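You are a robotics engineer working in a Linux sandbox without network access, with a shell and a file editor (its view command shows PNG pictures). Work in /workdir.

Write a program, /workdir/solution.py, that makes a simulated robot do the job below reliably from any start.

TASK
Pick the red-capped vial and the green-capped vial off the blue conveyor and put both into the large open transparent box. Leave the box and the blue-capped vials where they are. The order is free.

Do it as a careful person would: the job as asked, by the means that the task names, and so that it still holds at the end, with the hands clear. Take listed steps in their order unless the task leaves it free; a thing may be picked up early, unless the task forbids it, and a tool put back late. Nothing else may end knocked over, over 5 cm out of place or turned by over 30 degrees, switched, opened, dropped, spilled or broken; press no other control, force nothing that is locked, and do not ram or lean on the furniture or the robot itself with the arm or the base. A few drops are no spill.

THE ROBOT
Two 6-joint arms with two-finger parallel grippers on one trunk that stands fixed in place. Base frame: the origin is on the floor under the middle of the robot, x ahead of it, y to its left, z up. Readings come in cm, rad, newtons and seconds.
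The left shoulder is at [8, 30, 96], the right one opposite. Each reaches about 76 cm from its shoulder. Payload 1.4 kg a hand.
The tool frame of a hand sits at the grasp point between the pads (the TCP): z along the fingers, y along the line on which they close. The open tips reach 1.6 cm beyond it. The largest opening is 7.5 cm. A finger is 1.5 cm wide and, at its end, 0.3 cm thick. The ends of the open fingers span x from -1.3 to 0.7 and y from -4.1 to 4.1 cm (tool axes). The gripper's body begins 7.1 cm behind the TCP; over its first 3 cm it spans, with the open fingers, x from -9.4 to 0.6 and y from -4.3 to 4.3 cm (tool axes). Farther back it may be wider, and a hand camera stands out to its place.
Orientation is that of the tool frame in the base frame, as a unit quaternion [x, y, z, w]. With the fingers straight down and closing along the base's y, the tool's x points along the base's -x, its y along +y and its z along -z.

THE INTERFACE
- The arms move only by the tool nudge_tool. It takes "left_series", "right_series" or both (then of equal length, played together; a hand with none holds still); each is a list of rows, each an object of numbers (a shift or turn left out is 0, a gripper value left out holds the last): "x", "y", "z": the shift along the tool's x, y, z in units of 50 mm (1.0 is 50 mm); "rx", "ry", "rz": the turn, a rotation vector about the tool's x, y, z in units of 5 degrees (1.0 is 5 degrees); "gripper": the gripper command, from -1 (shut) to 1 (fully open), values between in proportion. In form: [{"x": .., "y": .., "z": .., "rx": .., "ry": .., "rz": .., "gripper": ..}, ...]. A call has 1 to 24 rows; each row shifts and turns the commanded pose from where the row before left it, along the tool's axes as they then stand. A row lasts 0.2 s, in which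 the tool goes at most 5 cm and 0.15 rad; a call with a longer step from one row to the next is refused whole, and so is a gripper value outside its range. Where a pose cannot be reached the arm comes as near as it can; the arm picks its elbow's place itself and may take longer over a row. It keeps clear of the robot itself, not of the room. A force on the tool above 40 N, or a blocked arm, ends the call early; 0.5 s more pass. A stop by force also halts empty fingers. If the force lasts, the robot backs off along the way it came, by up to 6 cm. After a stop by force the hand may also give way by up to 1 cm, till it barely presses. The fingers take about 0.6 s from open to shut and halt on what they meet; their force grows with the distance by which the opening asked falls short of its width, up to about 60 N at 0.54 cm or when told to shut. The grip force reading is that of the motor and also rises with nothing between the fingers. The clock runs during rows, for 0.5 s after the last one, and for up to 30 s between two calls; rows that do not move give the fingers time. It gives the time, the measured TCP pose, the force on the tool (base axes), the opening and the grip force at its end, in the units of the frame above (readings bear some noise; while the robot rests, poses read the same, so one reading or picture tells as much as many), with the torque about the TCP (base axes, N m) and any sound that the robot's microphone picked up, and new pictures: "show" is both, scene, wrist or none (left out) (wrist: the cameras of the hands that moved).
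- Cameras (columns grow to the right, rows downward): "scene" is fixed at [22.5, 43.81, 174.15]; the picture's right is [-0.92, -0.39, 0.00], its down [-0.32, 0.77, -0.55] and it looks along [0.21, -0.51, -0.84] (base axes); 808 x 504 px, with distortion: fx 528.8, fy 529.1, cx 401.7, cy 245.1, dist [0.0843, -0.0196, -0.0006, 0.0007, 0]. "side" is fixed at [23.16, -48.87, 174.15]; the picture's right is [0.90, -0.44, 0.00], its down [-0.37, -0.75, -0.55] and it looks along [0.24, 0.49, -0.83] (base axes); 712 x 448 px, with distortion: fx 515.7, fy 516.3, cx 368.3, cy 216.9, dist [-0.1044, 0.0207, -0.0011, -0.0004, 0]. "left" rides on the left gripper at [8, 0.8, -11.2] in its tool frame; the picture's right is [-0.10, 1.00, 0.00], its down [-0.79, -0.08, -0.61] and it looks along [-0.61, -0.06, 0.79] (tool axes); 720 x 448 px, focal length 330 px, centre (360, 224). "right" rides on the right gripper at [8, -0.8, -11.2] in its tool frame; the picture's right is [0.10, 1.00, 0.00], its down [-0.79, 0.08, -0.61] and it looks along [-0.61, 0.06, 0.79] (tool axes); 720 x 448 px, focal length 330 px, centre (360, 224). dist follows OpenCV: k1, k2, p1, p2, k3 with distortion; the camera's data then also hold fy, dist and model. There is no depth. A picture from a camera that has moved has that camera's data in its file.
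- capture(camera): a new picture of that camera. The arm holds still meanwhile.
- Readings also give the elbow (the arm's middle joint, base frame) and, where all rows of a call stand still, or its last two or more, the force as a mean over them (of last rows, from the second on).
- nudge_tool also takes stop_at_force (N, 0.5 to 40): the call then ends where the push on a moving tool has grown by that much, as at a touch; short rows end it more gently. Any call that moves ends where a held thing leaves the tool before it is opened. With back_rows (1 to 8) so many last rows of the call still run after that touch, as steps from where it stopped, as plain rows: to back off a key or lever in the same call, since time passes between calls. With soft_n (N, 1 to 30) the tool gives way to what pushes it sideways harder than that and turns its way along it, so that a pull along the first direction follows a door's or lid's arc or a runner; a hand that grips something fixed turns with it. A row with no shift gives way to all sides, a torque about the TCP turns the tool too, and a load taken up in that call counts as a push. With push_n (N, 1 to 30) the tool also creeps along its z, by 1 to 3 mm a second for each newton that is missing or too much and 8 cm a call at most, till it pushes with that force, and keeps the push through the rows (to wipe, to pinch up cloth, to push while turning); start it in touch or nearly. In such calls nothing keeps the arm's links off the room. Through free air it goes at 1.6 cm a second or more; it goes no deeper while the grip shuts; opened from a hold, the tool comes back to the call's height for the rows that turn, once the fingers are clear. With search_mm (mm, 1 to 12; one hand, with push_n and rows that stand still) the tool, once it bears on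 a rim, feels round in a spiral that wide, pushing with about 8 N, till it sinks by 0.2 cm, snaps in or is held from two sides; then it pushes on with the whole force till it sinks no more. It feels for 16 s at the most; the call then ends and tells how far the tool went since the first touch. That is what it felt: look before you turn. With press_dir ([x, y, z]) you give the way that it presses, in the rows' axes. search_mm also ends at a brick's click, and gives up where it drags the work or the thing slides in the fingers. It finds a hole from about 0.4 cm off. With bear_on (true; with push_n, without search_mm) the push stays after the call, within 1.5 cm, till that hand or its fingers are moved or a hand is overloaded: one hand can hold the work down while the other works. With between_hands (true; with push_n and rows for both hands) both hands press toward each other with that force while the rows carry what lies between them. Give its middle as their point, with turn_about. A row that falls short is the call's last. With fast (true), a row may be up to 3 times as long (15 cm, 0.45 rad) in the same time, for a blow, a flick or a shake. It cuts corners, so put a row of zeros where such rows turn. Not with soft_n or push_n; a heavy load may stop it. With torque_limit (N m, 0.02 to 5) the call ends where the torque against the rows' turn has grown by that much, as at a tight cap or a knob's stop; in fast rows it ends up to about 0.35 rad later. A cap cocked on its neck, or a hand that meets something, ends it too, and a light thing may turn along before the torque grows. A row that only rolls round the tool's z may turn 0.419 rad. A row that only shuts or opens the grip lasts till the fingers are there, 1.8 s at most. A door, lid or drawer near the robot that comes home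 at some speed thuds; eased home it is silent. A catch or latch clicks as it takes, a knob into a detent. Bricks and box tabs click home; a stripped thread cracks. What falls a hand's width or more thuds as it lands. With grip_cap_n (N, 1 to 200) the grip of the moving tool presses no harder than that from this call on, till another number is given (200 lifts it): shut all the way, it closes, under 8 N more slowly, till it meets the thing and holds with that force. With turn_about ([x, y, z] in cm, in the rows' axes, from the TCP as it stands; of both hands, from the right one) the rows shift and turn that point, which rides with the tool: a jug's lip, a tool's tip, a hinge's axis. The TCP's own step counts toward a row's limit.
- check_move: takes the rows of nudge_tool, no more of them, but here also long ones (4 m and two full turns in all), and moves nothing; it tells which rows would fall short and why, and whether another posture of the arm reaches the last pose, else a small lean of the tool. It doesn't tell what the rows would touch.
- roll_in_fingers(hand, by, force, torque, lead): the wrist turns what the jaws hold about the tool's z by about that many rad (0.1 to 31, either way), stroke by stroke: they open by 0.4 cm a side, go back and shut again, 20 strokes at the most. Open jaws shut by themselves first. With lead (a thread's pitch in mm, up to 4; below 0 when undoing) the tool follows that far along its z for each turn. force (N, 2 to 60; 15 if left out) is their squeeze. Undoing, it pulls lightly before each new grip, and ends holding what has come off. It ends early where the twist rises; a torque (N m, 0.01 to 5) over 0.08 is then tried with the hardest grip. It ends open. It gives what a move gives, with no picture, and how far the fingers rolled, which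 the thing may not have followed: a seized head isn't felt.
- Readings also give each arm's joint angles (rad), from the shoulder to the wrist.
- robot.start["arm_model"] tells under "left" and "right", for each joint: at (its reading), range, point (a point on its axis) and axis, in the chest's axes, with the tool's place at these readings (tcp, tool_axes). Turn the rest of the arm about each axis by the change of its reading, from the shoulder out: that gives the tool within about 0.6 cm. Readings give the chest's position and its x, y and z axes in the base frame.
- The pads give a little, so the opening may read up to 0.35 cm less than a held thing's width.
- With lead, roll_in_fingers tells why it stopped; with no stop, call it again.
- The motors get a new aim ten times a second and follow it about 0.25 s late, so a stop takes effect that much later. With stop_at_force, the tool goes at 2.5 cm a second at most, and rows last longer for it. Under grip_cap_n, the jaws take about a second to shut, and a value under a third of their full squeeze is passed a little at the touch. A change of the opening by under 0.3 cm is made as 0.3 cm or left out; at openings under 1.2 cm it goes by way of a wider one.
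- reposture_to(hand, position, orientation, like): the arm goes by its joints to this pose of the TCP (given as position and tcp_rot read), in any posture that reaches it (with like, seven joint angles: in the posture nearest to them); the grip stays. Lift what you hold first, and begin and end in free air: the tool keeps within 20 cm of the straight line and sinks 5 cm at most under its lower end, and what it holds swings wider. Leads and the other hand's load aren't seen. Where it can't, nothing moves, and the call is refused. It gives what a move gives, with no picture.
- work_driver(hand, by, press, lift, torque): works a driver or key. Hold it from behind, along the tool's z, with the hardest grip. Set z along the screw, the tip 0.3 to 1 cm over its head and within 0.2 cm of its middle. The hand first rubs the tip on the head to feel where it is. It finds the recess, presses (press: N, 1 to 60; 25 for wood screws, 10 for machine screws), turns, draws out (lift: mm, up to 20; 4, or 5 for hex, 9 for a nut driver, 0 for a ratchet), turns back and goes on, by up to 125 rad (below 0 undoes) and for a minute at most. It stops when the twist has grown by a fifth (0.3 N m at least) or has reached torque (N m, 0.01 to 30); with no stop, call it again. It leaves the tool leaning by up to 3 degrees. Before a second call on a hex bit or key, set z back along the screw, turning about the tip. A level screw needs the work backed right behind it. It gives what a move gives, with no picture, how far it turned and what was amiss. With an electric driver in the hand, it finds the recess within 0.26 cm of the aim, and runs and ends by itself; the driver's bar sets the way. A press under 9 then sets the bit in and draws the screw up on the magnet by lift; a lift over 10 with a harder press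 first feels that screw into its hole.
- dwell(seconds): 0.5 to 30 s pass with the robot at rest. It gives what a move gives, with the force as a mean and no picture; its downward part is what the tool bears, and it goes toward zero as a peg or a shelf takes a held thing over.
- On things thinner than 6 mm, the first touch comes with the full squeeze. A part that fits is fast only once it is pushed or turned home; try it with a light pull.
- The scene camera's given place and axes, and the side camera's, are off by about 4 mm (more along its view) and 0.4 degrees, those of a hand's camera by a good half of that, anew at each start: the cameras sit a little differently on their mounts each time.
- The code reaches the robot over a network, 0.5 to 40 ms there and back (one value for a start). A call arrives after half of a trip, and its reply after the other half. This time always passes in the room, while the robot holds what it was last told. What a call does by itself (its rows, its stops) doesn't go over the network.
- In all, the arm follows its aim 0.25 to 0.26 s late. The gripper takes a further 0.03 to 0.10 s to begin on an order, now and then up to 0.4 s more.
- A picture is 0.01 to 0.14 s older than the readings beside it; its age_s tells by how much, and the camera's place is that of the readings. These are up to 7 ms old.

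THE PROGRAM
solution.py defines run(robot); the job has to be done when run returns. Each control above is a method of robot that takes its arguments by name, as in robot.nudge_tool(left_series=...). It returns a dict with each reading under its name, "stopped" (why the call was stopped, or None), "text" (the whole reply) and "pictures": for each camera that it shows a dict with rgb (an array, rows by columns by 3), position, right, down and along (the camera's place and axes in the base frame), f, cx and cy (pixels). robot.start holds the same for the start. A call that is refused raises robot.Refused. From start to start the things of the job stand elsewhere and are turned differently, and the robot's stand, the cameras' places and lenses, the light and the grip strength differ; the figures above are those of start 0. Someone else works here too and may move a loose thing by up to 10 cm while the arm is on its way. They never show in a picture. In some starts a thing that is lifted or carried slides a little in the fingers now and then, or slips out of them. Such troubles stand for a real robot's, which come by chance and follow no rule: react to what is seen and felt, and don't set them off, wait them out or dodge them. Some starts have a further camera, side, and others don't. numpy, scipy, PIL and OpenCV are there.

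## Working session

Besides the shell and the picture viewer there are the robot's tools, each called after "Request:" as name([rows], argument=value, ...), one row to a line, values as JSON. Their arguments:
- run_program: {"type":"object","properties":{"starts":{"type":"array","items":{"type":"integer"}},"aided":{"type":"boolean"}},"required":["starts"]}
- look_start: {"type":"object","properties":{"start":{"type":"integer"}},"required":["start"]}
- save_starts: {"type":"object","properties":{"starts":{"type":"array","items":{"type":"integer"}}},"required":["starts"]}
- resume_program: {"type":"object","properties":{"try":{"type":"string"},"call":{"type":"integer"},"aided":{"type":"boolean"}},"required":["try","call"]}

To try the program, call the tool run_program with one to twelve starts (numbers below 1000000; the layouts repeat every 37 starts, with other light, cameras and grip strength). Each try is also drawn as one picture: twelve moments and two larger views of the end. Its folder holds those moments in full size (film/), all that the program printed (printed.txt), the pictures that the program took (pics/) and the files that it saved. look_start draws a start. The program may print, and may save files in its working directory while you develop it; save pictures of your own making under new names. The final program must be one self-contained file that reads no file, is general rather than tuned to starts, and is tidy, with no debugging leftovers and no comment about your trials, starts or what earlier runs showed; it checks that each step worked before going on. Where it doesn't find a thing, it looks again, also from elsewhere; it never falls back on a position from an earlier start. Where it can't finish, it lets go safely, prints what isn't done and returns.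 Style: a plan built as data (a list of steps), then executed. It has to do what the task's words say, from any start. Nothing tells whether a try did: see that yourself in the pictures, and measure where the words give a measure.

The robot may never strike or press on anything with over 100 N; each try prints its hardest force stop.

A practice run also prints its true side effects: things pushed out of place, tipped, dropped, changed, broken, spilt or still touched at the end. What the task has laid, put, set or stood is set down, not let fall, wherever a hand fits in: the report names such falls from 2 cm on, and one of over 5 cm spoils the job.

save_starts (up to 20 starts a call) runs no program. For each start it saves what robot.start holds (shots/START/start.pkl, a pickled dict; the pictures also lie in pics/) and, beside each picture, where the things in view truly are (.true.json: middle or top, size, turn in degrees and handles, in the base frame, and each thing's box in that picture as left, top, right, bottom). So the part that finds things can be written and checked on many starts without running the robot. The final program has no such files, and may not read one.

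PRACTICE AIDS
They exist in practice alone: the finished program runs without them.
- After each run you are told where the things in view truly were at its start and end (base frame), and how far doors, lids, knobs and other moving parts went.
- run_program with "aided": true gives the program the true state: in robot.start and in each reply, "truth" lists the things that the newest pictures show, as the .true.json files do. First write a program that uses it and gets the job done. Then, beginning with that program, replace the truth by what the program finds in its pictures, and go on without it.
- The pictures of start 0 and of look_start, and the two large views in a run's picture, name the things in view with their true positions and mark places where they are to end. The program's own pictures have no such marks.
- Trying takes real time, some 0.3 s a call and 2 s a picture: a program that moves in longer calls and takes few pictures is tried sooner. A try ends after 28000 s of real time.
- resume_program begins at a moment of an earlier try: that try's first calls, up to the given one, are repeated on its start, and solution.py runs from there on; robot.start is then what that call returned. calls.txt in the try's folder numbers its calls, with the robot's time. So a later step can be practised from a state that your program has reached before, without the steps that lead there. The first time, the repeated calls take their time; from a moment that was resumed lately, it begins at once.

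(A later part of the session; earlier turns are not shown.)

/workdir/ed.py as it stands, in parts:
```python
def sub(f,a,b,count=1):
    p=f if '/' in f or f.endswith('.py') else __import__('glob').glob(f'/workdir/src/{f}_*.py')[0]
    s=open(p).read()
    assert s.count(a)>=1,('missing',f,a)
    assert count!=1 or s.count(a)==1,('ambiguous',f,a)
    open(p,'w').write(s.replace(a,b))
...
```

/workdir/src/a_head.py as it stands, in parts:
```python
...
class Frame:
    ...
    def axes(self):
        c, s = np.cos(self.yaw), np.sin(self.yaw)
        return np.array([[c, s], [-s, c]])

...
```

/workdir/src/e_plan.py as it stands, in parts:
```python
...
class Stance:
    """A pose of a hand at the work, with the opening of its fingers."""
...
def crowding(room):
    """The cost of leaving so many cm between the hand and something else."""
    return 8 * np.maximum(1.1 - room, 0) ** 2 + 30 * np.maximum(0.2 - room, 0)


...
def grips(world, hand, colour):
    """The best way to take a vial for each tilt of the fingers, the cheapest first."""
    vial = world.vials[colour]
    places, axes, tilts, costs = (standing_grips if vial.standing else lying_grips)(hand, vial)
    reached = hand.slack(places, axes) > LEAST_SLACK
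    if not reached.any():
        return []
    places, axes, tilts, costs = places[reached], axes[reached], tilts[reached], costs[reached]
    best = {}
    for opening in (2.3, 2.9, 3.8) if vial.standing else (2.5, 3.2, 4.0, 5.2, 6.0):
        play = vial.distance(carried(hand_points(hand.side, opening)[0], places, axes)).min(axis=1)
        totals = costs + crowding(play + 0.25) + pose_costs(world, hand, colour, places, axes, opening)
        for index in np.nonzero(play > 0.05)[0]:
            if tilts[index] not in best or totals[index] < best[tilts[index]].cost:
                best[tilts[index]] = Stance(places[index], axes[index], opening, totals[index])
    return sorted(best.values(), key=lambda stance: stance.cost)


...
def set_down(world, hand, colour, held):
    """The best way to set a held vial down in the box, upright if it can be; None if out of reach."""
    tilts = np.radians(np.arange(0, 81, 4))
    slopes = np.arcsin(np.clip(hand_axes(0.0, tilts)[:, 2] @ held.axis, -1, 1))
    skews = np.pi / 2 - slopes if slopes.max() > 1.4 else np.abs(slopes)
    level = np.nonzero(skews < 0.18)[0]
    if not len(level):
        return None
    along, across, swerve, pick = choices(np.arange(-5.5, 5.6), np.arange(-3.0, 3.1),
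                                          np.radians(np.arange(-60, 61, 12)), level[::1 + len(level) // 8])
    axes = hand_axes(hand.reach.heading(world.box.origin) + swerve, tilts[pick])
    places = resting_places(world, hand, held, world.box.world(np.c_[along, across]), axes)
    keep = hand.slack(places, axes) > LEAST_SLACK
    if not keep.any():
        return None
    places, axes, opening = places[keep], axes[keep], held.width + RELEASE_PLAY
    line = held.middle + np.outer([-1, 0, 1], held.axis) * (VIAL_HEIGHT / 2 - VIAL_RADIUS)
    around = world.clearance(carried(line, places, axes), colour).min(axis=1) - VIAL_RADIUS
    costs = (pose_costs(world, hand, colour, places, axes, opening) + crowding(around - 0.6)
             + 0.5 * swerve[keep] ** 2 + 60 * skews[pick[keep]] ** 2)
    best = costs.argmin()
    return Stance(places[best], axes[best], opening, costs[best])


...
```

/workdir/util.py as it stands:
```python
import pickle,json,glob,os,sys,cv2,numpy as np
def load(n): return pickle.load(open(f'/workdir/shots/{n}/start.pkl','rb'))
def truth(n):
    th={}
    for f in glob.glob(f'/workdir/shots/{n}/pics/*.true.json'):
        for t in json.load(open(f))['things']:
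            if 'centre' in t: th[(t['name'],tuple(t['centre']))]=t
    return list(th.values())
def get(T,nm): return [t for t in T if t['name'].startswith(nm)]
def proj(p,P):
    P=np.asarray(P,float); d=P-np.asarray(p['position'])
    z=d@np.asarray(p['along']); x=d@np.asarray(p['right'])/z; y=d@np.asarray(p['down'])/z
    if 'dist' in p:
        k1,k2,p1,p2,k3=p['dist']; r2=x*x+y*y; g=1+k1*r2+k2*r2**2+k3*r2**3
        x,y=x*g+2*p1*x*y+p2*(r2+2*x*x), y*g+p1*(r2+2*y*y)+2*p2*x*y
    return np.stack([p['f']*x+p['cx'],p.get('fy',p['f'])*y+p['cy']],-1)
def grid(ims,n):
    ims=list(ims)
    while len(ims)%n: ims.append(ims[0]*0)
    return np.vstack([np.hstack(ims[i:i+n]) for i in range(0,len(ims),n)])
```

```bash
cd /workdir && cat src/f_job.py; cat build.py dev_suffix.py ed.py
```

```text
# ---------------------------------------------------------------- the job

class Job:
    """The steps of the job and the plans made of them. A step raises Setback if it does not have its result."""

    def __init__(self, robot):
        self.robot, self.world = robot, World()
        self.hands = [Hand(robot, side) for side in SIDES]
        self.side_error = None
        self.pick = self.down = None    # the stances for taking a vial and for setting it down
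        self.load = None                # the hand and the colour, while a vial is held

    # ---- looking

    def overview(self):
        """The views of the fixed cameras, the side camera's brought in line with the scene camera's."""
        views = [View(self.robot.capture(camera="scene")["pictures"]["scene"])]
        sure = all(hand.parked for hand in self.hands)
        self.world.note_blues(views[0], sure)
        if "side" in self.robot.start["pictures"]:
            side = View(self.robot.capture(camera="side")["pictures"]["side"])
            if self.side_error is None and len(self.world.blues):
                error, _, matched = align(side, side.place, *self.world.marks(), np.zeros(6), SIDE_DOUBT)
                self.side_error = error if matched >= 5 else None
            if self.side_error is not None:
                views.append(side.corrected(self.side_error, side.place))
                self.world.note_blues(views[1], sure)
        return views

    def loose(self):
        """The colours of the vials that are in no hand."""
        return [colour for colour in COLOURS if not (self.load and colour == self.load[1])]

    def inspect(self, hand=None):
        """Bring the map up to date with the fixed cameras and a hand's; gives the names of what showed."""
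        views = self.overview()
        if hand:
            views.append(hand.look(self.world))
        return ["box"] * self.world.note_box(views) + [colour for colour in self.loose() if self.world.note_vial(colour, views)]

    def search(self, names, hands):
        """Look for things from one place after another; gives the names of those that showed nowhere."""
        known = [place for place in map(self.world.place_of, names) if place is not None]
        for hand in hands:
            for point in known + [np.array([x, hand.home[1] + hand.inward * y]) for x, y in SEARCH_POINTS]:
                if names and point[1] * hand.inward < 12:
                    self.make_way(hand)
                    hand.travel(*hand.lookout(point), 4.0)
                    seen = self.inspect(hand)
                    names = [name for name in names if name not in seen]
        return names

    def find(self, names, hand):
        missing = self.search(names, [hand])
        if missing:
            raise Setback(f"not in sight: {', '.join(missing)}")

    def make_way(self, hand=None):
        """Park the hands but this one."""
        for other in self.hands:
            if other is not hand:
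                other.park()

    # ---- the steps

    def get_clear(self):
        """Bring the hands up from wherever a setback has left them. A vial that is held stays held."""
        if self.load:
            self.load[0].pause()
            self.note_loss(*self.load)
        if self.load:
            self.load[0].rise(CARRY_MARGIN)
        self.make_way(self.load and self.load[0])

    def survey(self):
        """Find the box and the vials; the job goes on without a vial that shows nowhere."""
        seen = self.inspect()
        missing = [name for name in ["box"] + self.loose() if name not in seen]
        for name in self.search(missing, self.load[:1] if self.load else self.hands):
            if name == "box":
                raise Setback("not in sight: box")
            self.world.vials.pop(name, None)

    def hover(self, hand, choose, margin):
        """Bring the hand over the stance that choose gives, and anew if things are moved meanwhile."""
        looked_again = False
        for _ in range(5):
            stance, before = choose(), self.world.copy()
            if stance is None:
                raise Setback(f"the {hand.side} hand has no way to do it")
            if not hand.held:
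                hand.open_to(stance.opening)
            hand.travel(*hand.above(stance.place, stance.axes, margin), margin)
            if "box" not in self.inspect(hand) and not looked_again:
                self.find(["box"], hand)
                looked_again = True
            elif self.world.agrees_with(before):
                return stance
        raise Setback("the things do not keep their places")

    def approach(self, hand, colour):
        self.find(["box", colour], hand)
        self.pick = self.hover(hand, lambda: transfer(self.world, hand, colour)[1], 2.5)

    def descend(self, hand, colour):
        """Lower the open fingers round the vial in stages, aiming anew after each."""
        first, misses = self.world.vials[colour], 0
        offset = self.pick.place - first.middle
        for height, within in ((4.6, IN_LINE), (2.8, IN_LINE), (1.3, IN_LINE), (0.0, EXACTLY)):
            hand.creep(self.world.vials[colour].middle + offset + height * UP, self.pick.axes, within)
            view = hand.look(self.world)
            if self.world.confirm_vial(colour, [view]):
                misses = 0
            elif not self.world.note_vial(colour, self.overview() + [view]) and view.shows(first.cap, 1.0):
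                misses += 1     # the box's rim or a finger can hide the cap for a while
            if misses > (1 if first.standing else 2) or np.linalg.norm(self.world.vials[colour].cap - first.cap) > 1.0:
                raise Setback(f"the {colour} vial is not where it was")
        aim = self.world.vials[colour].middle + offset
        hand.settle(aim, self.pick.axes, (0.45, 0.15, 0.4 if first.standing else 0.25))
        ahead, aside, up = hand.gap_to(aim)
        if abs(ahead) > 0.6 or abs(aside) > 0.35 or not -0.5 < up < (1.0 if first.standing else 0.45):
            raise Setback(f"the fingers did not get round the {colour} vial")

    def grip(self, hand, colour):
        held = in_fingers(self.world.vials[colour], *hand.pose())
        hand.shut()
        if not -0.7 < hand.width - held.width < 0.4:
            hand.open_to(self.pick.opening)
            raise Setback(f"the fingers did not close on the {colour} vial")
        hand.held, self.load = held, (hand, colour)
        del self.world.vials[colour]

    def note_loss(self, hand, colour):
        """If the fingers are empty, the vial is to be looked for below them."""
        if not hand.holds:
            self.world.vials[colour] = Vial(at_height(hand.pose()[0][:2], BELT_Z + VIAL_RADIUS), np.array([1.0, 0.0, 0.0]))
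            hand.held = self.load = None

    def check_hold(self, hand, colour):
        """Make sure that the vial is in the fingers, and note how far it has slid along its axis."""
        view = hand.look(self.world)
        self.note_loss(hand, colour)
        if not self.load:
            raise Setback(f"the {colour} vial is no longer in the fingers")
        vial = hand.held.carried_to(*hand.pose())
        sightings = [sighting for slide in (0, -0.7, 0.7, -1.4) for sighting in cap_sightings([view], colour, vial.cap + slide * vial.axis)]
        if sightings and hand.held.width < VIAL_HEIGHT:
            ray = view.rays(sightings[0][1][:2])
            if abs(ray @ vial.axis) < 0.7:
                slide = np.linalg.lstsq(np.c_[vial.axis, -ray], view.place - vial.cap, rcond=None)[0][0]
                hand.held = Vial(hand.held.cap + slide * hand.held.axis, hand.held.axis)

    def lift(self, hand, colour):
        place, axes = hand.pose()
        hand.creep(place + 1.5 * UP, axes, IN_LINE)
        self.check_hold(hand, colour)
        hand.rise(CARRY_MARGIN)
        self.check_hold(hand, colour)

    def carry(self, hand, colour):
        self.down = self.hover(hand, lambda: set_down(self.world, hand, colour, hand.held), CARRY_MARGIN)
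        self.check_hold(hand, colour)

    def carry_back(self, hand, colour):
        self.down = self.pick
        hand.travel(*hand.above(self.down.place, self.down.axes, CARRY_MARGIN), CARRY_MARGIN)
        self.check_hold(hand, colour)

    def lower(self, hand, colour):
        """Lower the vial in stages until it is down."""
        axes = self.down.axes
        spot = hand.held.carried_to(self.down.place, axes).middle[:2]
        for height in (5.0, 3.0, 1.2):
            hand.creep(resting_places(self.world, hand, hand.held, spot, axes) + height * UP, axes, IN_LINE)
            self.check_hold(hand, colour)
        place = resting_places(self.world, hand, hand.held, spot, axes)
        hand.creep(place - 0.15 * UP, axes, (0.5, 0.3, 0.25))
        if hand.pose()[0][2] > place[2] + 0.9:
            raise Setback(f"the {colour} vial did not get all the way down")

    def release(self, hand, colour):
        place, axes = hand.pose()
        self.world.vials[colour] = hand.held.carried_to(place, axes)
        opening, hand.held, self.load = hand.held.width + RELEASE_PLAY, None, None
        hand.open_to(opening)
        if hand.width < opening - 0.6:
            hand.open_to(opening)
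        for height in (1.5, 3.0):
            hand.creep(place + height * UP, axes, IN_LINE)
        hand.rise()

    def check_placed(self, hand, colour):
        self.find(["box", colour], hand)
        if not self.world.in_box(colour):
            raise Setback(f"the {colour} vial is not in the box")

    def verify(self):
        self.survey()
        if self.undone():
            raise Setback("a vial is still outside the box")

    # ---- the plans: lists of (step, arguments)

    def undone(self):
        return [colour for colour in COLOURS if not self.world.in_box(colour)]

    def opening_plan(self):
        return [(self.get_clear, ()), (self.survey, ())]

    def main_plan(self):
        fetch = (self.approach, self.descend, self.grip, self.lift)
        deliver = (self.carry, self.lower, self.release, self.check_placed)
        steps = []
        if self.load and set_down(self.world, *self.load, self.load[0].held):
            steps += [(step, self.load) for step in deliver]
        else:
            steps += self.put_back_plan()
        waiting = [colour for colour in self.undone() if colour in self.world.vials]
        for move in best_order(self.world, self.hands, waiting):
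            steps += [(step, move) for step in fetch + deliver]
        return steps + [(self.verify, ()), (self.make_way, ())]

    def put_back_plan(self):
        return [(step, self.load) for step in (self.carry_back, self.lower, self.release) if self.load]

    def execute(self, steps):
        """Do the steps in their order; tells whether all of them had their result."""
        try:
            for step, arguments in steps:
                step(*arguments)
        except (Setback, self.robot.Refused) as setback:
            print(f"Setback: {setback}.")
            return False
        return True


def run(robot):
    job = Job(robot)
    for _ in range(ATTEMPTS):
        if job.execute(job.opening_plan()) and job.execute(job.main_plan()):
            print("Both vials are in the box.")
            return
    job.execute([(job.get_clear, ())])
    job.execute(job.put_back_plan() + [(job.make_way, ())])
    print(f"Not done: the {' and the '.join(job.undone()) or 'last'} vial is not seen in the box.")
import sys,glob
src=''.join(open(f).read() for f in sorted(glob.glob('/workdir/src/*.py')))
if 'final' not in sys.argv:
    src+=open('/workdir/dev_suffix.py').read().replace('#OPTIONS','\n'.join(a for a in sys.argv[1:] if '=' in a))
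open('/workdir/solution.py','w').write(src)
compile(src,'solution.py','exec')
print(len(src.splitlines()),'lines')


# ======================= DEV ONLY =======================
import pickle, time, traceback
np.set_printoptions(linewidth=220, suppress=True, precision=2)
_LOG, _TRUTH, _N = [], {}, [0]
NO_SIDE = False
FAULT = None
#OPTIONS

import builtins
_TRACE = open('trace.txt', 'w')
def print(*a, **k):
    builtins.print(*a, file=_TRACE, flush=True)
    if a and str(a[0]).startswith(('Setback', 'Not done', 'Both', 'Traceback')): builtins.print(*a)

class _Robot:
    def __init__(self, robot):
        self._r, self.start, self.Refused = robot, robot.start, robot.Refused
        if NO_SIDE:
            self.start = dict(self.start); self.start['pictures'] = {k: v for k, v in self.start['pictures'].items() if k != 'side'}
        self._note('start', {}, self.start)
    def _note(self, name, kw, rep):
        rep2 = dict(rep)
        if rep.get('pictures'):
            rep2['pictures'] = {k: dict(p, rgb=cv2.imencode('.png', p['rgb'])[1]) for k, p in rep['pictures'].items()}
        _LOG.append((name, kw, rep2))
        for t in rep.get('truth') or []:
            if 'centre' in t: _TRUTH[t['name'].split('-')[0].split(' ')[-1]] = t
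    def __getattr__(self, name):
        def call(**kw):
            rep = getattr(self._r, name)(**kw); _N[0] += 1
            self._note(name, kw, rep)
            if 'out of reach' in rep.get('text', '') or rep.get('stopped'): print('   !!', _N[0], rep.get('stopped'), [l for l in rep['text'].split('\n') if 'reach' in l or 'clear' in l])
            return rep
        return call

def _desc(s):
    if s is None: return 'None'
    e = Rotation.from_matrix(s.axes).as_euler('ZXY', degrees=True)
    return '%s h%.0f t%.0f l%.0f o%.1f c %.2f' % (s.place, e[0], (180 - e[2]) % 360, e[1], s.opening, s.cost)

def _wrap(owner, name, after, before=None):
    get = (lambda: globals()[name]) if owner is None else (lambda: getattr(owner, name))
    old = get()
    def new(*a, **k):
        if before: before(*a, **k)
        t0 = time.process_time(); r = old(*a, **k); after(r, time.process_time() - t0, *a, **k); return r
    new.__name__ = name
    if owner is None: globals()[name] = new
    else: setattr(owner, name, new)

_M = [0]
def _a_align(r, dt, *a): _M[0] = r[2]
_wrap(None, 'align', _a_align)
def _a_look(r, dt, h, w):
    print('   look #%d %s at %s n=%d shift %s twist %s sd %s w %.2f F %s %.1fs' % (_N[0], h.side[0], h.pose()[0], _M[0], h.shift, np.degrees(Rotation.from_matrix(h.twist).as_rotvec()), np.sqrt(np.diag(h.doubt))[:3], h.width, h.reply[h.side + '_force'], dt))
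    _LOG.append(('state', _N[0], dict(side=h.side, shift=h.shift.copy(), twist=h.twist.copy(), doubt=h.doubt.copy(), blues=w.blues.copy(), vials={c: (v.cap, v.axis) for c, v in w.vials.items()}, box=w.box and (w.box.x, w.box.y, w.box.yaw), held=h.held and (h.held.cap, h.held.axis))))
_wrap(Hand, 'look', _a_look)
_S = [0]
def _a_settle(r, dt, h, place, axes, within):
    g = h.gap_to(place); zs = [e[2][h.side + '_position'][2] + h.shift[2] - place[2] for e in [e for e in _LOG if e[0] != 'state'][_S[0]:] if h.side + '_position' in e[2]]
    if np.any(abs(g) > within) or within[2] < 0.5: print('   settle #%d %s %s z %s' % (_N[0], 'LEFT' if np.any(abs(g) > within) else 'ok', g, np.array(zs)))
_wrap(Hand, 'settle', _a_settle, lambda *a: _S.__setitem__(0, _N[0]))
def _a_vial(r, dt, w, c, views):
    v = w.vials.get(c); t = _TRUTH.get(c)
    print('   vial %s %s %s seen %d/%d %s' % (c, v and v.cap, v and ('' if v.standing else v.axis), r, len(views), '' if t is None or v is None else 'true %s tilt %s d %s' % (t['centre'], t['tilt'], v.middle[:2] - t['centre'][:2])))
_wrap(World, 'note_vial', _a_vial); _wrap(World, 'confirm_vial', _a_vial)
def _a_box(r, dt, w, views):
    t = _TRUTH.get('box')
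    print('   box %s %s scores %s %s %.1fs' % (r, w.box and '%s %.1f' % (w.box.origin, np.degrees(w.box.yaw) % 180), w.box and [round(float(box_score([v], w.box)), 2) for v in views], '' if t is None or w.box is None else 'd %s %.1f' % (w.box.origin - t['centre'][:2], (np.degrees(w.box.yaw) - t['yaw'] + 90) % 180 - 90), dt))
_wrap(World, 'note_box', _a_box)
_wrap(None, 'best_order', lambda r, dt, *a: print('ORDER', [(h.side, c) for h, c in r], '%.1fs' % dt))
_wrap(Job, 'check_hold', lambda r, dt, j, h, c: print('   hold', h.held.cap, h.held.axis, 'foot', h.pose()[0] + h.pose()[1] @ h.held.foot, _TRUTH.get(c, {}).get('foot_top_z'), _TRUTH.get(c, {}).get('tilt'), 'gf', h.reply[h.side + '_gripper_force']))
for _s in ('survey', 'approach', 'descend', 'grip', 'lift', 'carry', 'carry_back', 'lower', 'release', 'check_placed', 'verify', 'get_clear'):
    _wrap(Job, _s, (lambda s: lambda r, dt, j, *a: print('  stance', _desc(j.pick if s == 'approach' else j.down)) if s in ('approach', 'carry') else None)(_s),
          (lambda s: lambda j, *a: print(s.upper(), '#%d' % _N[0], *[getattr(x, 'side', x) for x in a]))(_s))

# ---- injected faults, to practise the recovery
_DONE = set()
def _rng(j): return np.random.default_rng(int(j.robot.start['pictures']['scene']['rgb'].sum() % 100000))
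def _once(key):
    new = key not in _DONE; _DONE.add(key); return new
def _victim(j): return COLOURS[_rng(j).integers(2)]
def _drop(j, h, c):
    if FAULT == 'drop' and c == _victim(j) and _once('drop'):
        r = _rng(j); r.random(3); p, ax = h.pose(); d = set_down(j.world, h, c, h.held)
        share = r.uniform(0, 0.6); h.move(at_height((p + share * (d.place - p))[:2], p[2] - (3 if share < 0.15 else 0) * 0), ax @ turn([r.normal() * 0.25, 0, r.normal() * 0.25]))
        builtins.print('INJECTED drop', c, 'at', h.pose()[0]); h.open_to(3.0); h.shut()
_wrap(Job, 'carry', lambda *a: None, _drop)
def _shift(j, v):
    a = _rng(j).uniform(0, 6.3); return _rng(j).uniform(3, 9) * np.array([np.cos(a), np.sin(a), 0])
def _move_box(j, h, c):
    if FAULT == 'box' and _once('box'):
        d = _shift(j, None); j.world.box = Frame(*(j.world.box.origin + d[:2] * 0.7), j.world.box.yaw); builtins.print('INJECTED box', d * 0.7)
_wrap(Job, 'carry', lambda *a: None, _move_box)
def _move_vial(j, h, choose, margin):
    if FAULT == 'box' and not h.held and _once('vial'):
        d = _shift(j, None); d *= -np.sign(d[0])
        for c, v in list(j.world.vials.items()): j.world.vials[c] = Vial(v.cap + d, v.axis)
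        builtins.print('INJECTED vial', d)
_wrap(Job, 'hover', lambda *a: None, _move_vial)

_run = run
def run(robot):
    try:
        _run(_Robot(robot))
    except Exception:
        print(traceback.format_exc()); raise
    finally:
        pickle.dump(_LOG, open('log.pkl', 'wb'))
def sub(f,a,b,count=1):
    p=f if '/' in f or f.endswith('.py') else __import__('glob').glob(f'/workdir/src/{f}_*.py')[0]
    s=open(p).read()
    assert s.count(a)>=1,('missing',f,a)
    assert count!=1 or s.count(a)==1,('ambiguous',f,a)
    open(p,'w').write(s.replace(a,b))
def between(f,a,b,new):
    p=__import__('glob').glob(f'/workdir/src/{f}_*.py')[0]
    s=open(p).read(); assert s.count(a)==1,(a,s.count(a)); i=s.index(a); j=s.index(b,i+len(a)) if b else len(s)
    open(p,'w').write(s[:i]+new+s[j:])
```

```bash
cd /workdir && python - <<'E'
from ed import *
sub('f',"not -0.5 < up < (1.0 if first.standing else 0.45)","not -0.5 < up < (0.7 if first.standing else 0.45)")
sub('e','''    return 8 * np.maximum(1.1 - room, 0) ** 2 + 30 * np.maximum(0.2 - room, 0)''','''    return np.where(room < -0.3, np.inf, 8 * np.maximum(1.1 - room, 0) ** 2 + 30 * np.maximum(0.2 - room, 0))''')
sub('e','''        for index in np.nonzero(play > 0.05)[0]:''','''        for index in np.nonzero((play > 0.05) & np.isfinite(totals))[0]:''')
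sub('e','''    return Stance(places[best], axes[best], opening, costs[best])''','''    return Stance(places[best], axes[best], opening, costs[best]) if np.isfinite(costs[best]) else None''')
E
python build.py && cat e8.py && timeout 550 python e8.py 2>&1 | tail -45
```

```text
1327 lines
# offline planner on the layouts: standing, and lying at random
from util import *
import time
exec(''.join(open(f'src/{f}.py').read() for f in ['a_head','b_view','c_world','d_arm','e_plan']))
from t3 import frame
np.set_printoptions(linewidth=200,suppress=True,precision=1)
BL=np.load('blues.npy'); BL=BL[BL[:,0]>5]
class Rb: pass
def desc(h,s):
    if s is None: return 'None'
    e=Rotation.from_matrix(s.axes).as_euler('ZXY',degrees=True)
    return 'sw%4.0f t%3.0f l%3.0f o%.1f c%5.1f'%(e[0]-np.degrees(h.reach.heading(s.place)),(180-e[2])%360,e[1],s.opening,s.cost)
rng=np.random.default_rng(0); lying='lying' in sys.argv
for n in [int(a) for a in sys.argv[1:] if a.isdigit()] or range(37):
    r=Rb(); r.start=load(n); T=truth(n); g,A=frame(n%37); w=World(); w.blues=at_height(BL@A+g,CAP_Z)
    b=get(T,'transp')[0]; w.box=Frame(*b['centre'][:2],np.radians(b['yaw']))
    for c in COLOURS: w.vials[c]=Vial(at_height(get(T,c)[0]['centre'][:2],CAP_Z),UP)
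    t0=time.time(); out=f'{n:2d}'
    for c in ['green','red']:
        if lying:
            p=w.vials[c].cap[:2]
            for k in range(99):
                a=rng.uniform(0,6.3); ax=np.array([np.cos(a),np.sin(a),0]); v=Vial(at_height(p+rng.normal(size=2)*2,BELT_Z+.8)+1.64*ax,ax)
                pts=np.array([v.cap,v.foot,v.middle])
                if w.clearance(pts,c).min()>0.8 and outside_box(w.box,v.middle)>0: break
            w.vials[c]=v
        cost,gp,dn,h=min((transfer(w,h,c)+(h,) for h in [Hand(r,s) for s in SIDES]),key=lambda o:o[0]); out+=f' | {h.side[0]} {desc(h,gp)} > {desc(h,dn)}'
        if gp: w.vials[c]=in_fingers(w.vials[c],gp.place,gp.axes).carried_to(dn.place,dn.axes)
    print(out,'%.0fs'%(time.time()-t0),flush=True)
 0 | r sw   8 t 36 l  0 o3.8 c -0.2 > sw   2 t 36 l  0 o2.8 c -0.2 | l sw   0 t 48 l  0 o3.8 c -0.2 > sw  -1 t 48 l  0 o2.8 c -0.1 9s
 1 | r sw  38 t 56 l-10 o2.3 c 12.4 > sw  13 t 56 l  0 o2.8 c -0.0 | r sw  -8 t 52 l  0 o3.8 c -0.2 > sw  22 t 52 l  0 o2.8 c -0.0 3s
 2 | r sw  23 t 52 l  0 o3.8 c -0.0 > sw  14 t 52 l  0 o2.8 c -0.1 | l sw   0 t 44 l  0 o3.8 c -0.2 > sw -13 t 44 l  0 o2.8 c -0.1 6s
 3 | r sw   8 t 48 l  0 o3.8 c -0.2 > sw   0 t 48 l  0 o2.8 c -0.2 | l sw   0 t 44 l  0 o3.8 c -0.2 > sw -13 t 44 l  0 o2.8 c  0.0 8s
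 4 | r sw  30 t 52 l  0 o3.8 c  0.0 > sw   2 t 52 l  0 o2.8 c -0.1 | r sw   0 t 44 l  0 o3.8 c -0.2 > sw  -2 t 44 l  0 o2.8 c -0.1 6s
 5 | r sw  53 t 48 l  0 o2.9 c  1.7 > sw  10 t 48 l  0 o2.8 c -0.1 | r sw   0 t 28 l  0 o3.8 c -0.2 > sw   2 t 28 l  0 o2.8 c -0.2 10s
 6 | r sw   0 t 48 l  0 o3.8 c -0.2 > sw  11 t 48 l  0 o2.8 c -0.2 | l sw -15 t 32 l  0 o3.8 c -0.1 > sw -12 t 32 l  0 o2.8 c -0.1 7s
 7 | r sw   8 t 48 l  0 o3.8 c -0.2 > sw  14 t 48 l  0 o2.8 c -0.1 | l sw   8 t 40 l  0 o3.8 c -0.1 > sw -13 t 40 l  0 o2.8 c -0.1 4s
 8 | r sw  23 t 52 l  0 o3.8 c -0.0 > sw  14 t 52 l  0 o2.8 c -0.1 | l sw  30 t 44 l  0 o3.8 c  0.0 > sw -13 t 44 l  0 o2.8 c -0.1 5s
 9 | r sw   0 t 52 l  0 o3.8 c -0.2 > sw  -1 t 52 l  0 o2.8 c -0.2 | l sw  -0 t 44 l -0 o3.8 c -0.2 > sw -11 t 44 l  0 o2.8 c -0.1 8s
10 | r sw  23 t 52 l  0 o3.8 c -0.0 > sw  14 t 52 l -0 o2.8 c -0.1 | l sw  -0 t 44 l  0 o3.8 c -0.2 > sw -13 t 44 l  0 o2.8 c -0.1 7s
11 | r sw  15 t 52 l  0 o3.8 c  0.2 > sw  13 t 52 l  0 o2.8 c -0.1 | l sw  -0 t 36 l  0 o3.8 c -0.2 > sw -13 t 36 l -0 o2.8 c -0.2 6s
12 | r sw   8 t 44 l  0 o3.8 c -0.1 > sw  11 t 44 l  0 o2.8 c -0.2 | l sw  -8 t 32 l  0 o3.8 c -0.1 > sw -12 t 32 l  0 o2.8 c -0.1 7s
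13 | r sw  23 t 52 l  0 o3.8 c -0.0 > sw  14 t 52 l  0 o2.8 c -0.1 | r sw  -0 t 36 l  0 o3.8 c -0.2 > sw  10 t 36 l  0 o2.8 c -0.2 6s
14 | r sw  23 t 52 l  0 o3.8 c -0.0 > sw  14 t 52 l  0 o2.8 c -0.1 | r sw   0 t 36 l  0 o3.8 c -0.2 > sw  10 t 36 l  0 o2.8 c -0.2 6s
15 | r sw  23 t 56 l-10 o2.3 c  9.5 > sw  10 t 56 l  0 o2.8 c -0.0 | l sw -53 t 52 l 10 o3.8 c  1.5 > sw -24 t 52 l  0 o2.8 c  4.0 3s
16 | r sw  38 t 56 l -0 o3.8 c  1.6 > sw  12 t 52 l  0 o2.8 c  0.2 | r sw   0 t 44 l  0 o3.8 c -0.2 > sw  21 t 44 l  0 o2.8 c -0.1 6s
17 | r sw   0 t 44 l  0 o3.8 c -0.2 > sw  13 t 44 l  0 o2.8 c -0.2 | l sw   0 t 28 l  0 o3.8 c -0.2 > sw  -1 t 28 l  0 o2.8 c -0.1 7s
18 | r sw  15 t 52 l  0 o3.8 c  0.1 > sw  11 t 52 l  0 o2.8 c -0.1 | l sw  -0 t 52 l  0 o3.8 c -0.2 > sw   0 t 52 l  0 o2.8 c -0.0 6s
19 | r sw  30 t 52 l  0 o2.9 c  0.4 > sw  12 t 52 l  0 o2.8 c -0.1 | r sw   0 t 40 l  0 o3.8 c -0.2 > sw  -1 t 40 l  0 o2.8 c -0.1 7s
20 | r sw  38 t 52 l  0 o3.8 c  0.1 > sw  13 t 52 l  0 o2.8 c -0.1 | l sw  -0 t 40 l  0 o3.8 c -0.2 > sw -13 t 40 l  0 o2.8 c -0.1 11s
21 | r sw  38 t 56 l-10 o2.3 c 17.2 > sw  12 t 52 l  0 o2.8 c  0.2 | r sw   0 t 40 l  0 o3.8 c -0.2 > sw  10 t 40 l  0 o2.8 c -0.0 5s
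22 | l sw  -8 t 40 l  0 o3.8 c -0.2 > sw  -1 t 40 l  0 o2.8 c -0.2 | l sw   0 t 28 l  0 o3.8 c -0.1 > sw  -1 t 28 l -0 o2.8 c -0.2 5s
23 | r sw  45 t 52 l  0 o2.9 c  1.0 > sw  14 t 52 l  0 o2.8 c -0.1 | l sw  -8 t 40 l  0 o3.8 c -0.2 > sw -13 t 40 l  0 o2.8 c -0.2 7s
24 | r sw   0 t 44 l  0 o3.8 c -0.2 > sw  14 t 44 l  0 o2.8 c -0.2 | l sw   0 t 28 l  0 o3.8 c -0.2 > sw  -0 t 28 l  0 o2.8 c -0.2 6s
25 | r sw  23 t 52 l  0 o3.8 c -0.0 > sw  14 t 52 l  0 o2.8 c -0.1 | l sw  -8 t 44 l  0 o3.8 c -0.1 > sw -13 t 44 l  0 o2.8 c -0.1 6s
26 | r sw   8 t 48 l  0 o3.8 c -0.2 > sw  12 t 48 l  0 o2.8 c -0.1 | l sw  -8 t 40 l  0 o3.8 c -0.2 > sw  -0 t 40 l  0 o2.8 c -0.2 6s
27 | r sw   0 t 44 l  0 o3.8 c -0.2 > sw   9 t 44 l  0 o2.8 c -0.2 | l sw  -8 t 32 l  0 o3.8 c -0.1 > sw   1 t 32 l  0 o2.8 c -0.2 8s
28 | r sw  30 t 52 l  0 o2.9 c  0.8 > sw   1 t 52 l  0 o2.8 c -0.1 | l sw   0 t 52 l  0 o3.8 c -0.2 > sw  -0 t 52 l  0 o2.8 c -0.1 5s
29 | r sw  23 t 52 l  0 o3.8 c -0.0 > sw  14 t 52 l  0 o2.8 c -0.1 | l sw   0 t 44 l  0 o3.8 c -0.2 > sw -13 t 44 l  0 o2.8 c -0.1 5s
30 | r sw   0 t 52 l 10 o3.8 c  1.0 > sw  13 t 52 l  0 o2.8 c -0.1 | r sw  -8 t 52 l  0 o3.8 c -0.2 > sw  21 t 52 l  0 o2.8 c -0.0 4s
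31 | r sw  23 t 52 l  0 o3.8 c -0.0 > sw  14 t 52 l  0 o2.8 c -0.1 | l sw   0 t 44 l  0 o3.8 c -0.2 > sw -13 t 44 l  0 o2.8 c -0.1 5s
32 | r sw   0 t 52 l 10 o3.8 c  1.0 > sw  13 t 52 l -0 o2.8 c -0.1 | l sw -23 t 52 l  0 o3.8 c -0.0 > sw -12 t 56 l  0 o2.8 c  1.7 4s
33 | r sw  38 t 52 l  0 o2.9 c  0.4 > sw  10 t 52 l  0 o2.8 c -0.1 | r sw   0 t 44 l  0 o3.8 c -0.2 > sw   3 t 44 l  0 o2.8 c -0.1 10s
34 | r sw   0 t 44 l  0 o3.8 c -0.2 > sw  10 t 44 l  0 o2.8 c -0.2 | l sw -15 t 40 l  0 o3.8 c -0.1 > sw   1 t 40 l  0 o2.8 c -0.1 9s
35 | r sw   8 t 52 l  0 o3.8 c -0.1 > sw  10 t 52 l -0 o2.8 c -0.1 | l sw  -0 t 52 l  0 o3.8 c -0.2 > sw  -0 t 52 l  0 o2.8 c -0.1 8s
36 | r sw -23 t 52 l 20 o3.8 c  2.4 > sw  10 t 52 l  0 o2.8 c -0.1 | r sw   0 t 52 l -0 o3.8 c -0.2 > sw  14 t 52 l  0 o2.8 c  0.0 8s
```

```bash
cd /workdir && python - <<'E'
from ed import *
sub('e',"np.where(room < -0.3, np.inf,","np.where(room < -0.5, np.inf,")
E
python build.py
```

```text
1327 lines
```

Request:
run_program(starts=[126,52,58,38,95,75], aided=true)

```text
start 126: the program ran to its end; ended at 197 s after 133 calls; force stops 0; side effects: none; picture: runs/010_start126/film.png
truly, at the start (base frame, cm): red-capped vial middle [65.2, 9.3, 91.4], turned 133.0 degrees; transparent box top [65.8, -2.8, 89.8], turned -47.0 degrees; green-capped vial middle [72.1, -12.7, 91.2], turned 45.0 degrees; blue-capped vial middle [63.7, 18.8, 91.4], turned -10.0 degrees; blue-capped vial middle [67.9, 21.7, 91.4], turned -109.0 degrees; blue-capped vial middle [67.5, 17.1, 91.4], turned 130.0 degrees; blue-capped vial middle [70.7, 19.8, 91.4], turned -13.0 degrees; blue-capped vial middle [68.8, 13.8, 91.4], turned 64.0 degrees; blue-capped vial middle [73.4, 17.9, 91.4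], turned 179.0 degrees; flip-off cap middle [72.1, -12.7, 93.1], turned 45.0 degrees; blue-capped vial middle [71.8, 11.6, 91.4], turned -64.0 degrees; box of nitrile gloves middle [60.8, -60.8, 89.3], turned 45.0 degrees; transparent box middle [65.8, -2.8, 92.3], turned -47.0 degrees; blue-capped vial middle [74.8, 14.8, 91.4], turned -147.0 degrees; blue-capped vial middle [70.9, 5.9, 91.4], turned -149.0 degrees; blue-capped vial middle [75.2, 9.1, 91.4], turned 78.0 degrees
truly, at the end (base frame, cm): red-capped vial middle [64.7, -1.7, 91.8], turned 126.0 degrees; transparent box top [65.8, -2.7, 89.8], turned -47.0 degrees; green-capped vial middle [68.3, -3.7, 91.6], turned 32.0 degrees; blue-capped vial middle [63.7, 18.8, 91.4], turned -10.0 degrees; blue-capped vial middle [67.9, 21.7, 91.4], turned -109.0 degrees; blue-capped vial middle [67.5, 17.1, 91.4], turned 130.0 degrees; blue-capped vial middle [70.7, 19.8, 91.4], turned -13.0 degrees; blue-capped vial middle [68.8, 13.8, 91.4], turned 64.0 degrees; blue-capped vial middle [73.4, 17.9, 91.4], turned 179.0 degrees; transparent box middle [65.8, -2.7, 92.3], turned -47.0 degrees; blue-capped vial middle [71.8, 11.6, 91.4], turned -64.0 degrees; flip-off cap middle [68.3, -3.7, 93.5], turned 32.0 degrees; box of nitrile gloves middle [60.8, -60.8, 89.3], turned 45.0 degrees; blue-capped vial middle [74.8, 14.8, 91.4], turned -147.0 degrees; blue-capped vial middle [70.9, 5.9, 91.4], turned -149.0 degrees; blue-capped vial middle [75.2, 9.1, 91.4], turned 78.0 degrees
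Both vials are in the box.

start 52: the program ran to its end; ended at 191 s after 127 calls; force stops 0; side effects: none; picture: runs/010_start52/film.png
truly, at the start (base frame, cm): red-capped vial middle [65.2, 9.3, 91.4], turned 133.0 degrees; transparent box top [65.8, -2.8, 89.8], turned -47.0 degrees; green-capped vial middle [72.1, -12.7, 91.2], turned 45.0 degrees; blue-capped vial middle [63.7, 18.8, 91.4], turned -10.0 degrees; blue-capped vial middle [67.9, 21.7, 91.4], turned -109.0 degrees; blue-capped vial middle [67.5, 17.1, 91.4], turned 130.0 degrees; blue-capped vial middle [70.7, 19.8, 91.4], turned -13.0 degrees; blue-capped vial middle [68.8, 13.8, 91.4], turned 64.0 degrees; blue-capped vial middle [73.4, 17.9, 91.4], turned 179.0 degrees; blue-capped vial middle [71.8, 11.6, 91.4], turned -64.0 degrees; flip-off cap middle [72.1, -12.7, 93.1], turned 45.0 degrees; box of nitrile gloves middle [60.8, -60.8, 89.3], turned 45.0 degrees; transparent box middle [65.8, -2.8, 92.3], turned -47.0 degrees; blue-capped vial middle [74.8, 14.8, 91.4], turned -147.0 degrees; blue-capped vial middle [70.9, 5.9, 91.4], turned -149.0 degrees; blue-capped vial middle [75.2, 9.1, 91.4], turned 78.0 degrees
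truly, at the end (base frame, cm): red-capped vial middle [64.3, -1.2, 91.8], turned -179.0 degrees; transparent box top [65.8, -2.8, 89.8], turned -46.0 degrees; green-capped vial middle [69.0, -2.8, 91.6], turned 45.0 degrees; blue-capped vial middle [63.7, 18.8, 91.4], turned -10.0 degrees; blue-capped vial middle [67.9, 21.7, 91.4], turned -109.0 degrees; blue-capped vial middle [67.5, 17.1, 91.4], turned 130.0 degrees; blue-capped vial middle [70.7, 19.8, 91.4], turned -13.0 degrees; blue-capped vial middle [68.8, 13.8, 91.4], turned 64.0 degrees; blue-capped vial middle [73.4, 17.9, 91.4], turned 179.0 degrees; transparent box middle [65.8, -2.8, 92.3], turned -46.0 degrees; blue-capped vial middle [71.8, 11.6, 91.4], turned -64.0 degrees; flip-off cap middle [69.0, -2.8, 93.5], turned 45.0 degrees; blue-capped vial middle [74.8, 14.8, 91.4], turned -147.0 degrees; box of nitrile gloves middle [60.8, -60.8, 89.3], turned 45.0 degrees; blue-capped vial middle [70.9, 5.9, 91.4], turned -149.0 degrees; blue-capped vial middle [75.2, 9.1, 91.4], turned 78.0 degrees
Both vials are in the box.

start 58: the program ran to its end; ended at 247 s after 163 calls; force stops 0; side effects: none; picture: runs/010_start58/film.png
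truly, at the start (base frame, cm): red-capped vial middle [56.4, 3.7, 91.4], turned 101.0 degrees; transparent box top [65.0, -11.2, 89.8], turned -38.0 degrees; green-capped vial middle [72.1, -19.8, 91.2], turned 45.0 degrees; blue-capped vial middle [63.7, 11.7, 91.4], turned -10.0 degrees; transparent box middle [65.0, -11.2, 92.3], turned -38.0 degrees; blue-capped vial middle [67.9, 14.6, 91.4], turned -109.0 degrees; flip-off cap middle [72.1, -19.8, 93.1], turned 45.0 degrees; blue-capped vial middle [67.5, 10.0, 91.4], turned 130.0 degrees; blue-capped vial middle [70.7, 12.7, 91.4], turned -13.0 degrees; blue-capped vial middle [68.8, 6.7, 91.4], turned 64.0 degrees; blue-capped vial middle [73.4, 10.8, 91.4], turned 179.0 degrees; blue-capped vial middle [71.8, 4.5, 91.4], turned -64.0 degrees; blue-capped vial middle [74.8, 7.8, 91.4], turned -147.0 degrees; blue-capped vial middle [70.9, -1.2, 91.4], turned -149.0 degrees; box of nitrile gloves middle [60.8, -67.9, 89.3], turned 45.0 degrees; blue-capped vial middle [73.9, -3.1, 91.4], turned -36.0 degrees
truly, at the end (base frame, cm): red-capped vial middle [65.7, -9.3, 91.8], turned 92.0 degrees; transparent box top [64.6, -11.1, 89.8], turned -40.0 degrees; green-capped vial middle [67.8, -13.8, 91.6], turned 100.0 degrees; blue-capped vial middle [63.7, 11.7, 91.4], turned -10.0 degrees; transparent box middle [64.6, -11.1, 92.3], turned -40.0 degrees; flip-off cap middle [67.8, -13.8, 93.5], turned 100.0 degrees; blue-capped vial middle [67.9, 14.6, 91.4], turned -109.0 degrees; blue-capped vial middle [67.5, 10.0, 91.4], turned 130.0 degrees; blue-capped vial middle [70.7, 12.7, 91.4], turned -13.0 degrees; blue-capped vial middle [68.8, 6.7, 91.4], turned 64.0 degrees; blue-capped vial middle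 [73.4, 10.8, 91.4], turned 179.0 degrees; blue-capped vial middle [71.8, 4.5, 91.4], turned -64.0 degrees; blue-capped vial middle [74.8, 7.8, 91.4], turned -147.0 degrees; blue-capped vial middle [70.9, -1.2, 91.4], turned -149.0 degrees; blue-capped vial middle [73.9, -3.1, 91.4], turned -36.0 degrees; blue-capped vial middle [76.6, -5.5, 91.4], turned 105.0 degrees
Setback: the right hand was stopped: stopped in row 3 (right hand): the arm was blocked (hand on something outside); the commanded pose is now the measured one.
Both vials are in the box.

start 38: the program ran to its end; ended at 215 s after 165 calls; force stops 0; side effects: none; picture: runs/010_start38/film.png
truly, at the start (base frame, cm): red-capped vial middle [61.9, 2.3, 91.4], turned 147.0 degrees; transparent box top [67.0, -10.0, 89.8], turned 132.0 degrees; green-capped vial middle [72.1, -19.8, 91.2], turned 45.0 degrees; blue-capped vial middle [63.7, 11.7, 91.4], turned -10.0 degrees; blue-capped vial middle [67.9, 14.6, 91.4], turned -109.0 degrees; transparent box middle [67.0, -10.0, 92.3], turned 132.0 degrees; flip-off cap middle [72.1, -19.8, 93.1], turned 45.0 degrees; blue-capped vial middle [67.5, 10.0, 91.4], turned 130.0 degrees; blue-capped vial middle [70.7, 12.7, 91.4], turned -13.0 degrees; blue-capped vial middle [68.8, 6.7, 91.4], turned 64.0 degrees; blue-capped vial middle [73.4, 10.8, 91.4], turned 179.0 degrees; blue-capped vial middle [71.8, 4.5, 91.4], turned -64.0 degrees; blue-capped vial middle [74.8, 7.8, 91.4], turned -147.0 degrees; blue-capped vial middle [70.9, -1.2, 91.4], turned -149.0 degrees; box of nitrile gloves middle [60.8, -67.9, 89.3], turned 45.0 degrees; blue-capped vial middle [73.9, -3.1, 91.4], turned -36.0 degrees
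truly, at the end (base frame, cm): red-capped vial middle [67.6, -7.8, 91.8], turned 143.0 degrees; transparent box top [66.3, -9.2, 89.8], turned 129.0 degrees; green-capped vial middle [70.5, -10.3, 91.6], turned 38.0 degrees; blue-capped vial middle [63.7, 11.7, 91.4], turned -10.0 degrees; blue-capped vial middle [67.9, 14.6, 91.4], turned -109.0 degrees; blue-capped vial middle [67.5, 10.0, 91.4], turned 130.0 degrees; transparent box middle [66.3, -9.2, 92.3], turned 129.0 degrees; blue-capped vial middle [70.7, 12.7, 91.4], turned -13.0 degrees; flip-off cap middle [70.5, -10.3, 93.5], turned 38.0 degrees; blue-capped vial middle [68.8, 6.7, 91.4], turned 64.0 degrees; blue-capped vial middle [73.4, 10.8, 91.4], turned 179.0 degrees; blue-capped vial middle [71.8, 4.5, 91.4], turned -64.0 degrees; blue-capped vial middle [74.8, 7.8, 91.4], turned -147.0 degrees; blue-capped vial middle [70.9, -1.2, 91.4], turned -149.0 degrees; blue-capped vial middle [73.9, -3.1, 91.4], turned -36.0 degrees
Both vials are in the box.

start 95: the program ran to its end; ended at 188 s after 130 calls; force stops 0; side effects: none; picture: runs/010_start95/film.png
truly, at the start (base frame, cm): red-capped vial middle [56.4, 3.7, 91.4], turned 101.0 degrees; transparent box top [65.0, -11.2, 89.8], turned -38.0 degrees; green-capped vial middle [72.1, -19.8, 91.2], turned 45.0 degrees; blue-capped vial middle [63.7, 11.7, 91.4], turned -10.0 degrees; transparent box middle [65.0, -11.2, 92.3], turned -38.0 degrees; blue-capped vial middle [67.9, 14.6, 91.4], turned -109.0 degrees; flip-off cap middle [72.1, -19.8, 93.1], turned 45.0 degrees; blue-capped vial middle [67.5, 10.0, 91.4], turned 130.0 degrees; blue-capped vial middle [70.7, 12.7, 91.4], turned -13.0 degrees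; blue-capped vial middle [68.8, 6.7, 91.4], turned 64.0 degrees; blue-capped vial middle [73.4, 10.8, 91.4], turned 179.0 degrees; blue-capped vial middle [71.8, 4.5, 91.4], turned -64.0 degrees; blue-capped vial middle [74.8, 7.8, 91.4], turned -147.0 degrees; blue-capped vial middle [70.9, -1.2, 91.4], turned -149.0 degrees; box of nitrile gloves middle [60.8, -67.9, 89.3], turned 45.0 degrees; blue-capped vial middle [73.9, -3.1, 91.4], turned -36.0 degrees
truly, at the end (base frame, cm): red-capped vial middle [69.9, -12.4, 91.8], turned 97.0 degrees; transparent box top [64.9, -11.2, 89.8], turned -38.0 degrees; green-capped vial middle [64.0, -9.8, 91.6], turned 92.0 degrees; blue-capped vial middle [63.7, 11.7, 91.4], turned -10.0 degrees; flip-off cap middle [64.0, -9.8, 93.5], turned 92.0 degrees; blue-capped vial middle [67.9, 14.6, 91.4], turned -109.0 degrees; transparent box middle [64.9, -11.2, 92.3], turned -38.0 degrees; blue-capped vial middle [67.5, 10.0, 91.4], turned 130.0 degrees; blue-capped vial middle [70.7, 12.7, 91.4], turned -13.0 degrees; blue-capped vial middle [68.8, 6.7, 91.4], turned 64.0 degrees; blue-capped vial middle [73.4, 10.8, 91.4], turned 179.0 degrees; blue-capped vial middle [71.8, 4.5, 91.4], turned -64.0 degrees; blue-capped vial middle [74.8, 7.8, 91.4], turned -147.0 degrees; blue-capped vial middle [70.9, -1.2, 91.4], turned -149.0 degrees; blue-capped vial middle [73.9, -3.1, 91.4], turned -36.0 degrees; box of nitrile gloves middle [60.8, -67.9, 89.3], turned 45.0 degrees
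Both vials are in the box.

start 75: the program ran to its end; ended at 217 s after 162 calls; force stops 0; side effects: none; picture: runs/010_start75/film.png
truly, at the start (base frame, cm): red-capped vial middle [61.9, 2.3, 91.4], turned 147.0 degrees; transparent box top [67.0, -10.0, 89.8], turned 132.0 degrees; green-capped vial middle [72.1, -19.8, 91.2], turned 45.0 degrees; blue-capped vial middle [63.7, 11.7, 91.4], turned -10.0 degrees; blue-capped vial middle [67.9, 14.6, 91.4], turned -109.0 degrees; transparent box middle [67.0, -10.0, 92.3], turned 132.0 degrees; flip-off cap middle [72.1, -19.8, 93.1], turned 45.0 degrees; blue-capped vial middle [67.5, 10.0, 91.4], turned 130.0 degrees; blue-capped vial middle [70.7, 12.7, 91.4], turned -13.0 degrees; blue-capped vial middle [68.8, 6.7, 91.4], turned 64.0 degrees; blue-capped vial middle [73.4, 10.8, 91.4], turned 179.0 degrees; blue-capped vial middle [71.8, 4.5, 91.4], turned -64.0 degrees; blue-capped vial middle [74.8, 7.8, 91.4], turned -147.0 degrees; blue-capped vial middle [70.9, -1.2, 91.4], turned -149.0 degrees; blue-capped vial middle [73.9, -3.1, 91.4], turned -36.0 degrees; box of nitrile gloves middle [60.8, -67.9, 89.3], turned 45.0 degrees
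truly, at the end (base frame, cm): red-capped vial middle [65.0, -6.3, 91.8], turned 163.0 degrees; transparent box top [65.4, -9.1, 89.8], turned 128.0 degrees; green-capped vial middle [67.1, -9.8, 91.6], turned 91.0 degrees; blue-capped vial middle [63.7, 11.7, 91.4], turned -10.0 degrees; blue-capped vial middle [67.9, 14.6, 91.4], turned -109.0 degrees; transparent box middle [65.4, -9.1, 92.3], turned 128.0 degrees; flip-off cap middle [67.1, -9.8, 93.5], turned 91.0 degrees; blue-capped vial middle [67.5, 10.0, 91.4], turned 130.0 degrees; blue-capped vial middle [70.7, 12.7, 91.4], turned -13.0 degrees; blue-capped vial middle [68.8, 6.7, 91.4], turned 64.0 degrees; blue-capped vial middle [73.4, 10.8, 91.4], turned 179.0 degrees; blue-capped vial middle [71.8, 4.5, 91.4], turned -64.0 degrees; blue-capped vial middle [74.8, 7.8, 91.4], turned -147.0 degrees; blue-capped vial middle [70.9, -1.2, 91.4], turned -149.0 degrees; blue-capped vial middle [73.9, -3.1, 91.4], turned -36.0 degrees; box of nitrile gloves middle [60.8, -67.9, 89.3], turned 45.0 degrees
Both vials are in the box.
```

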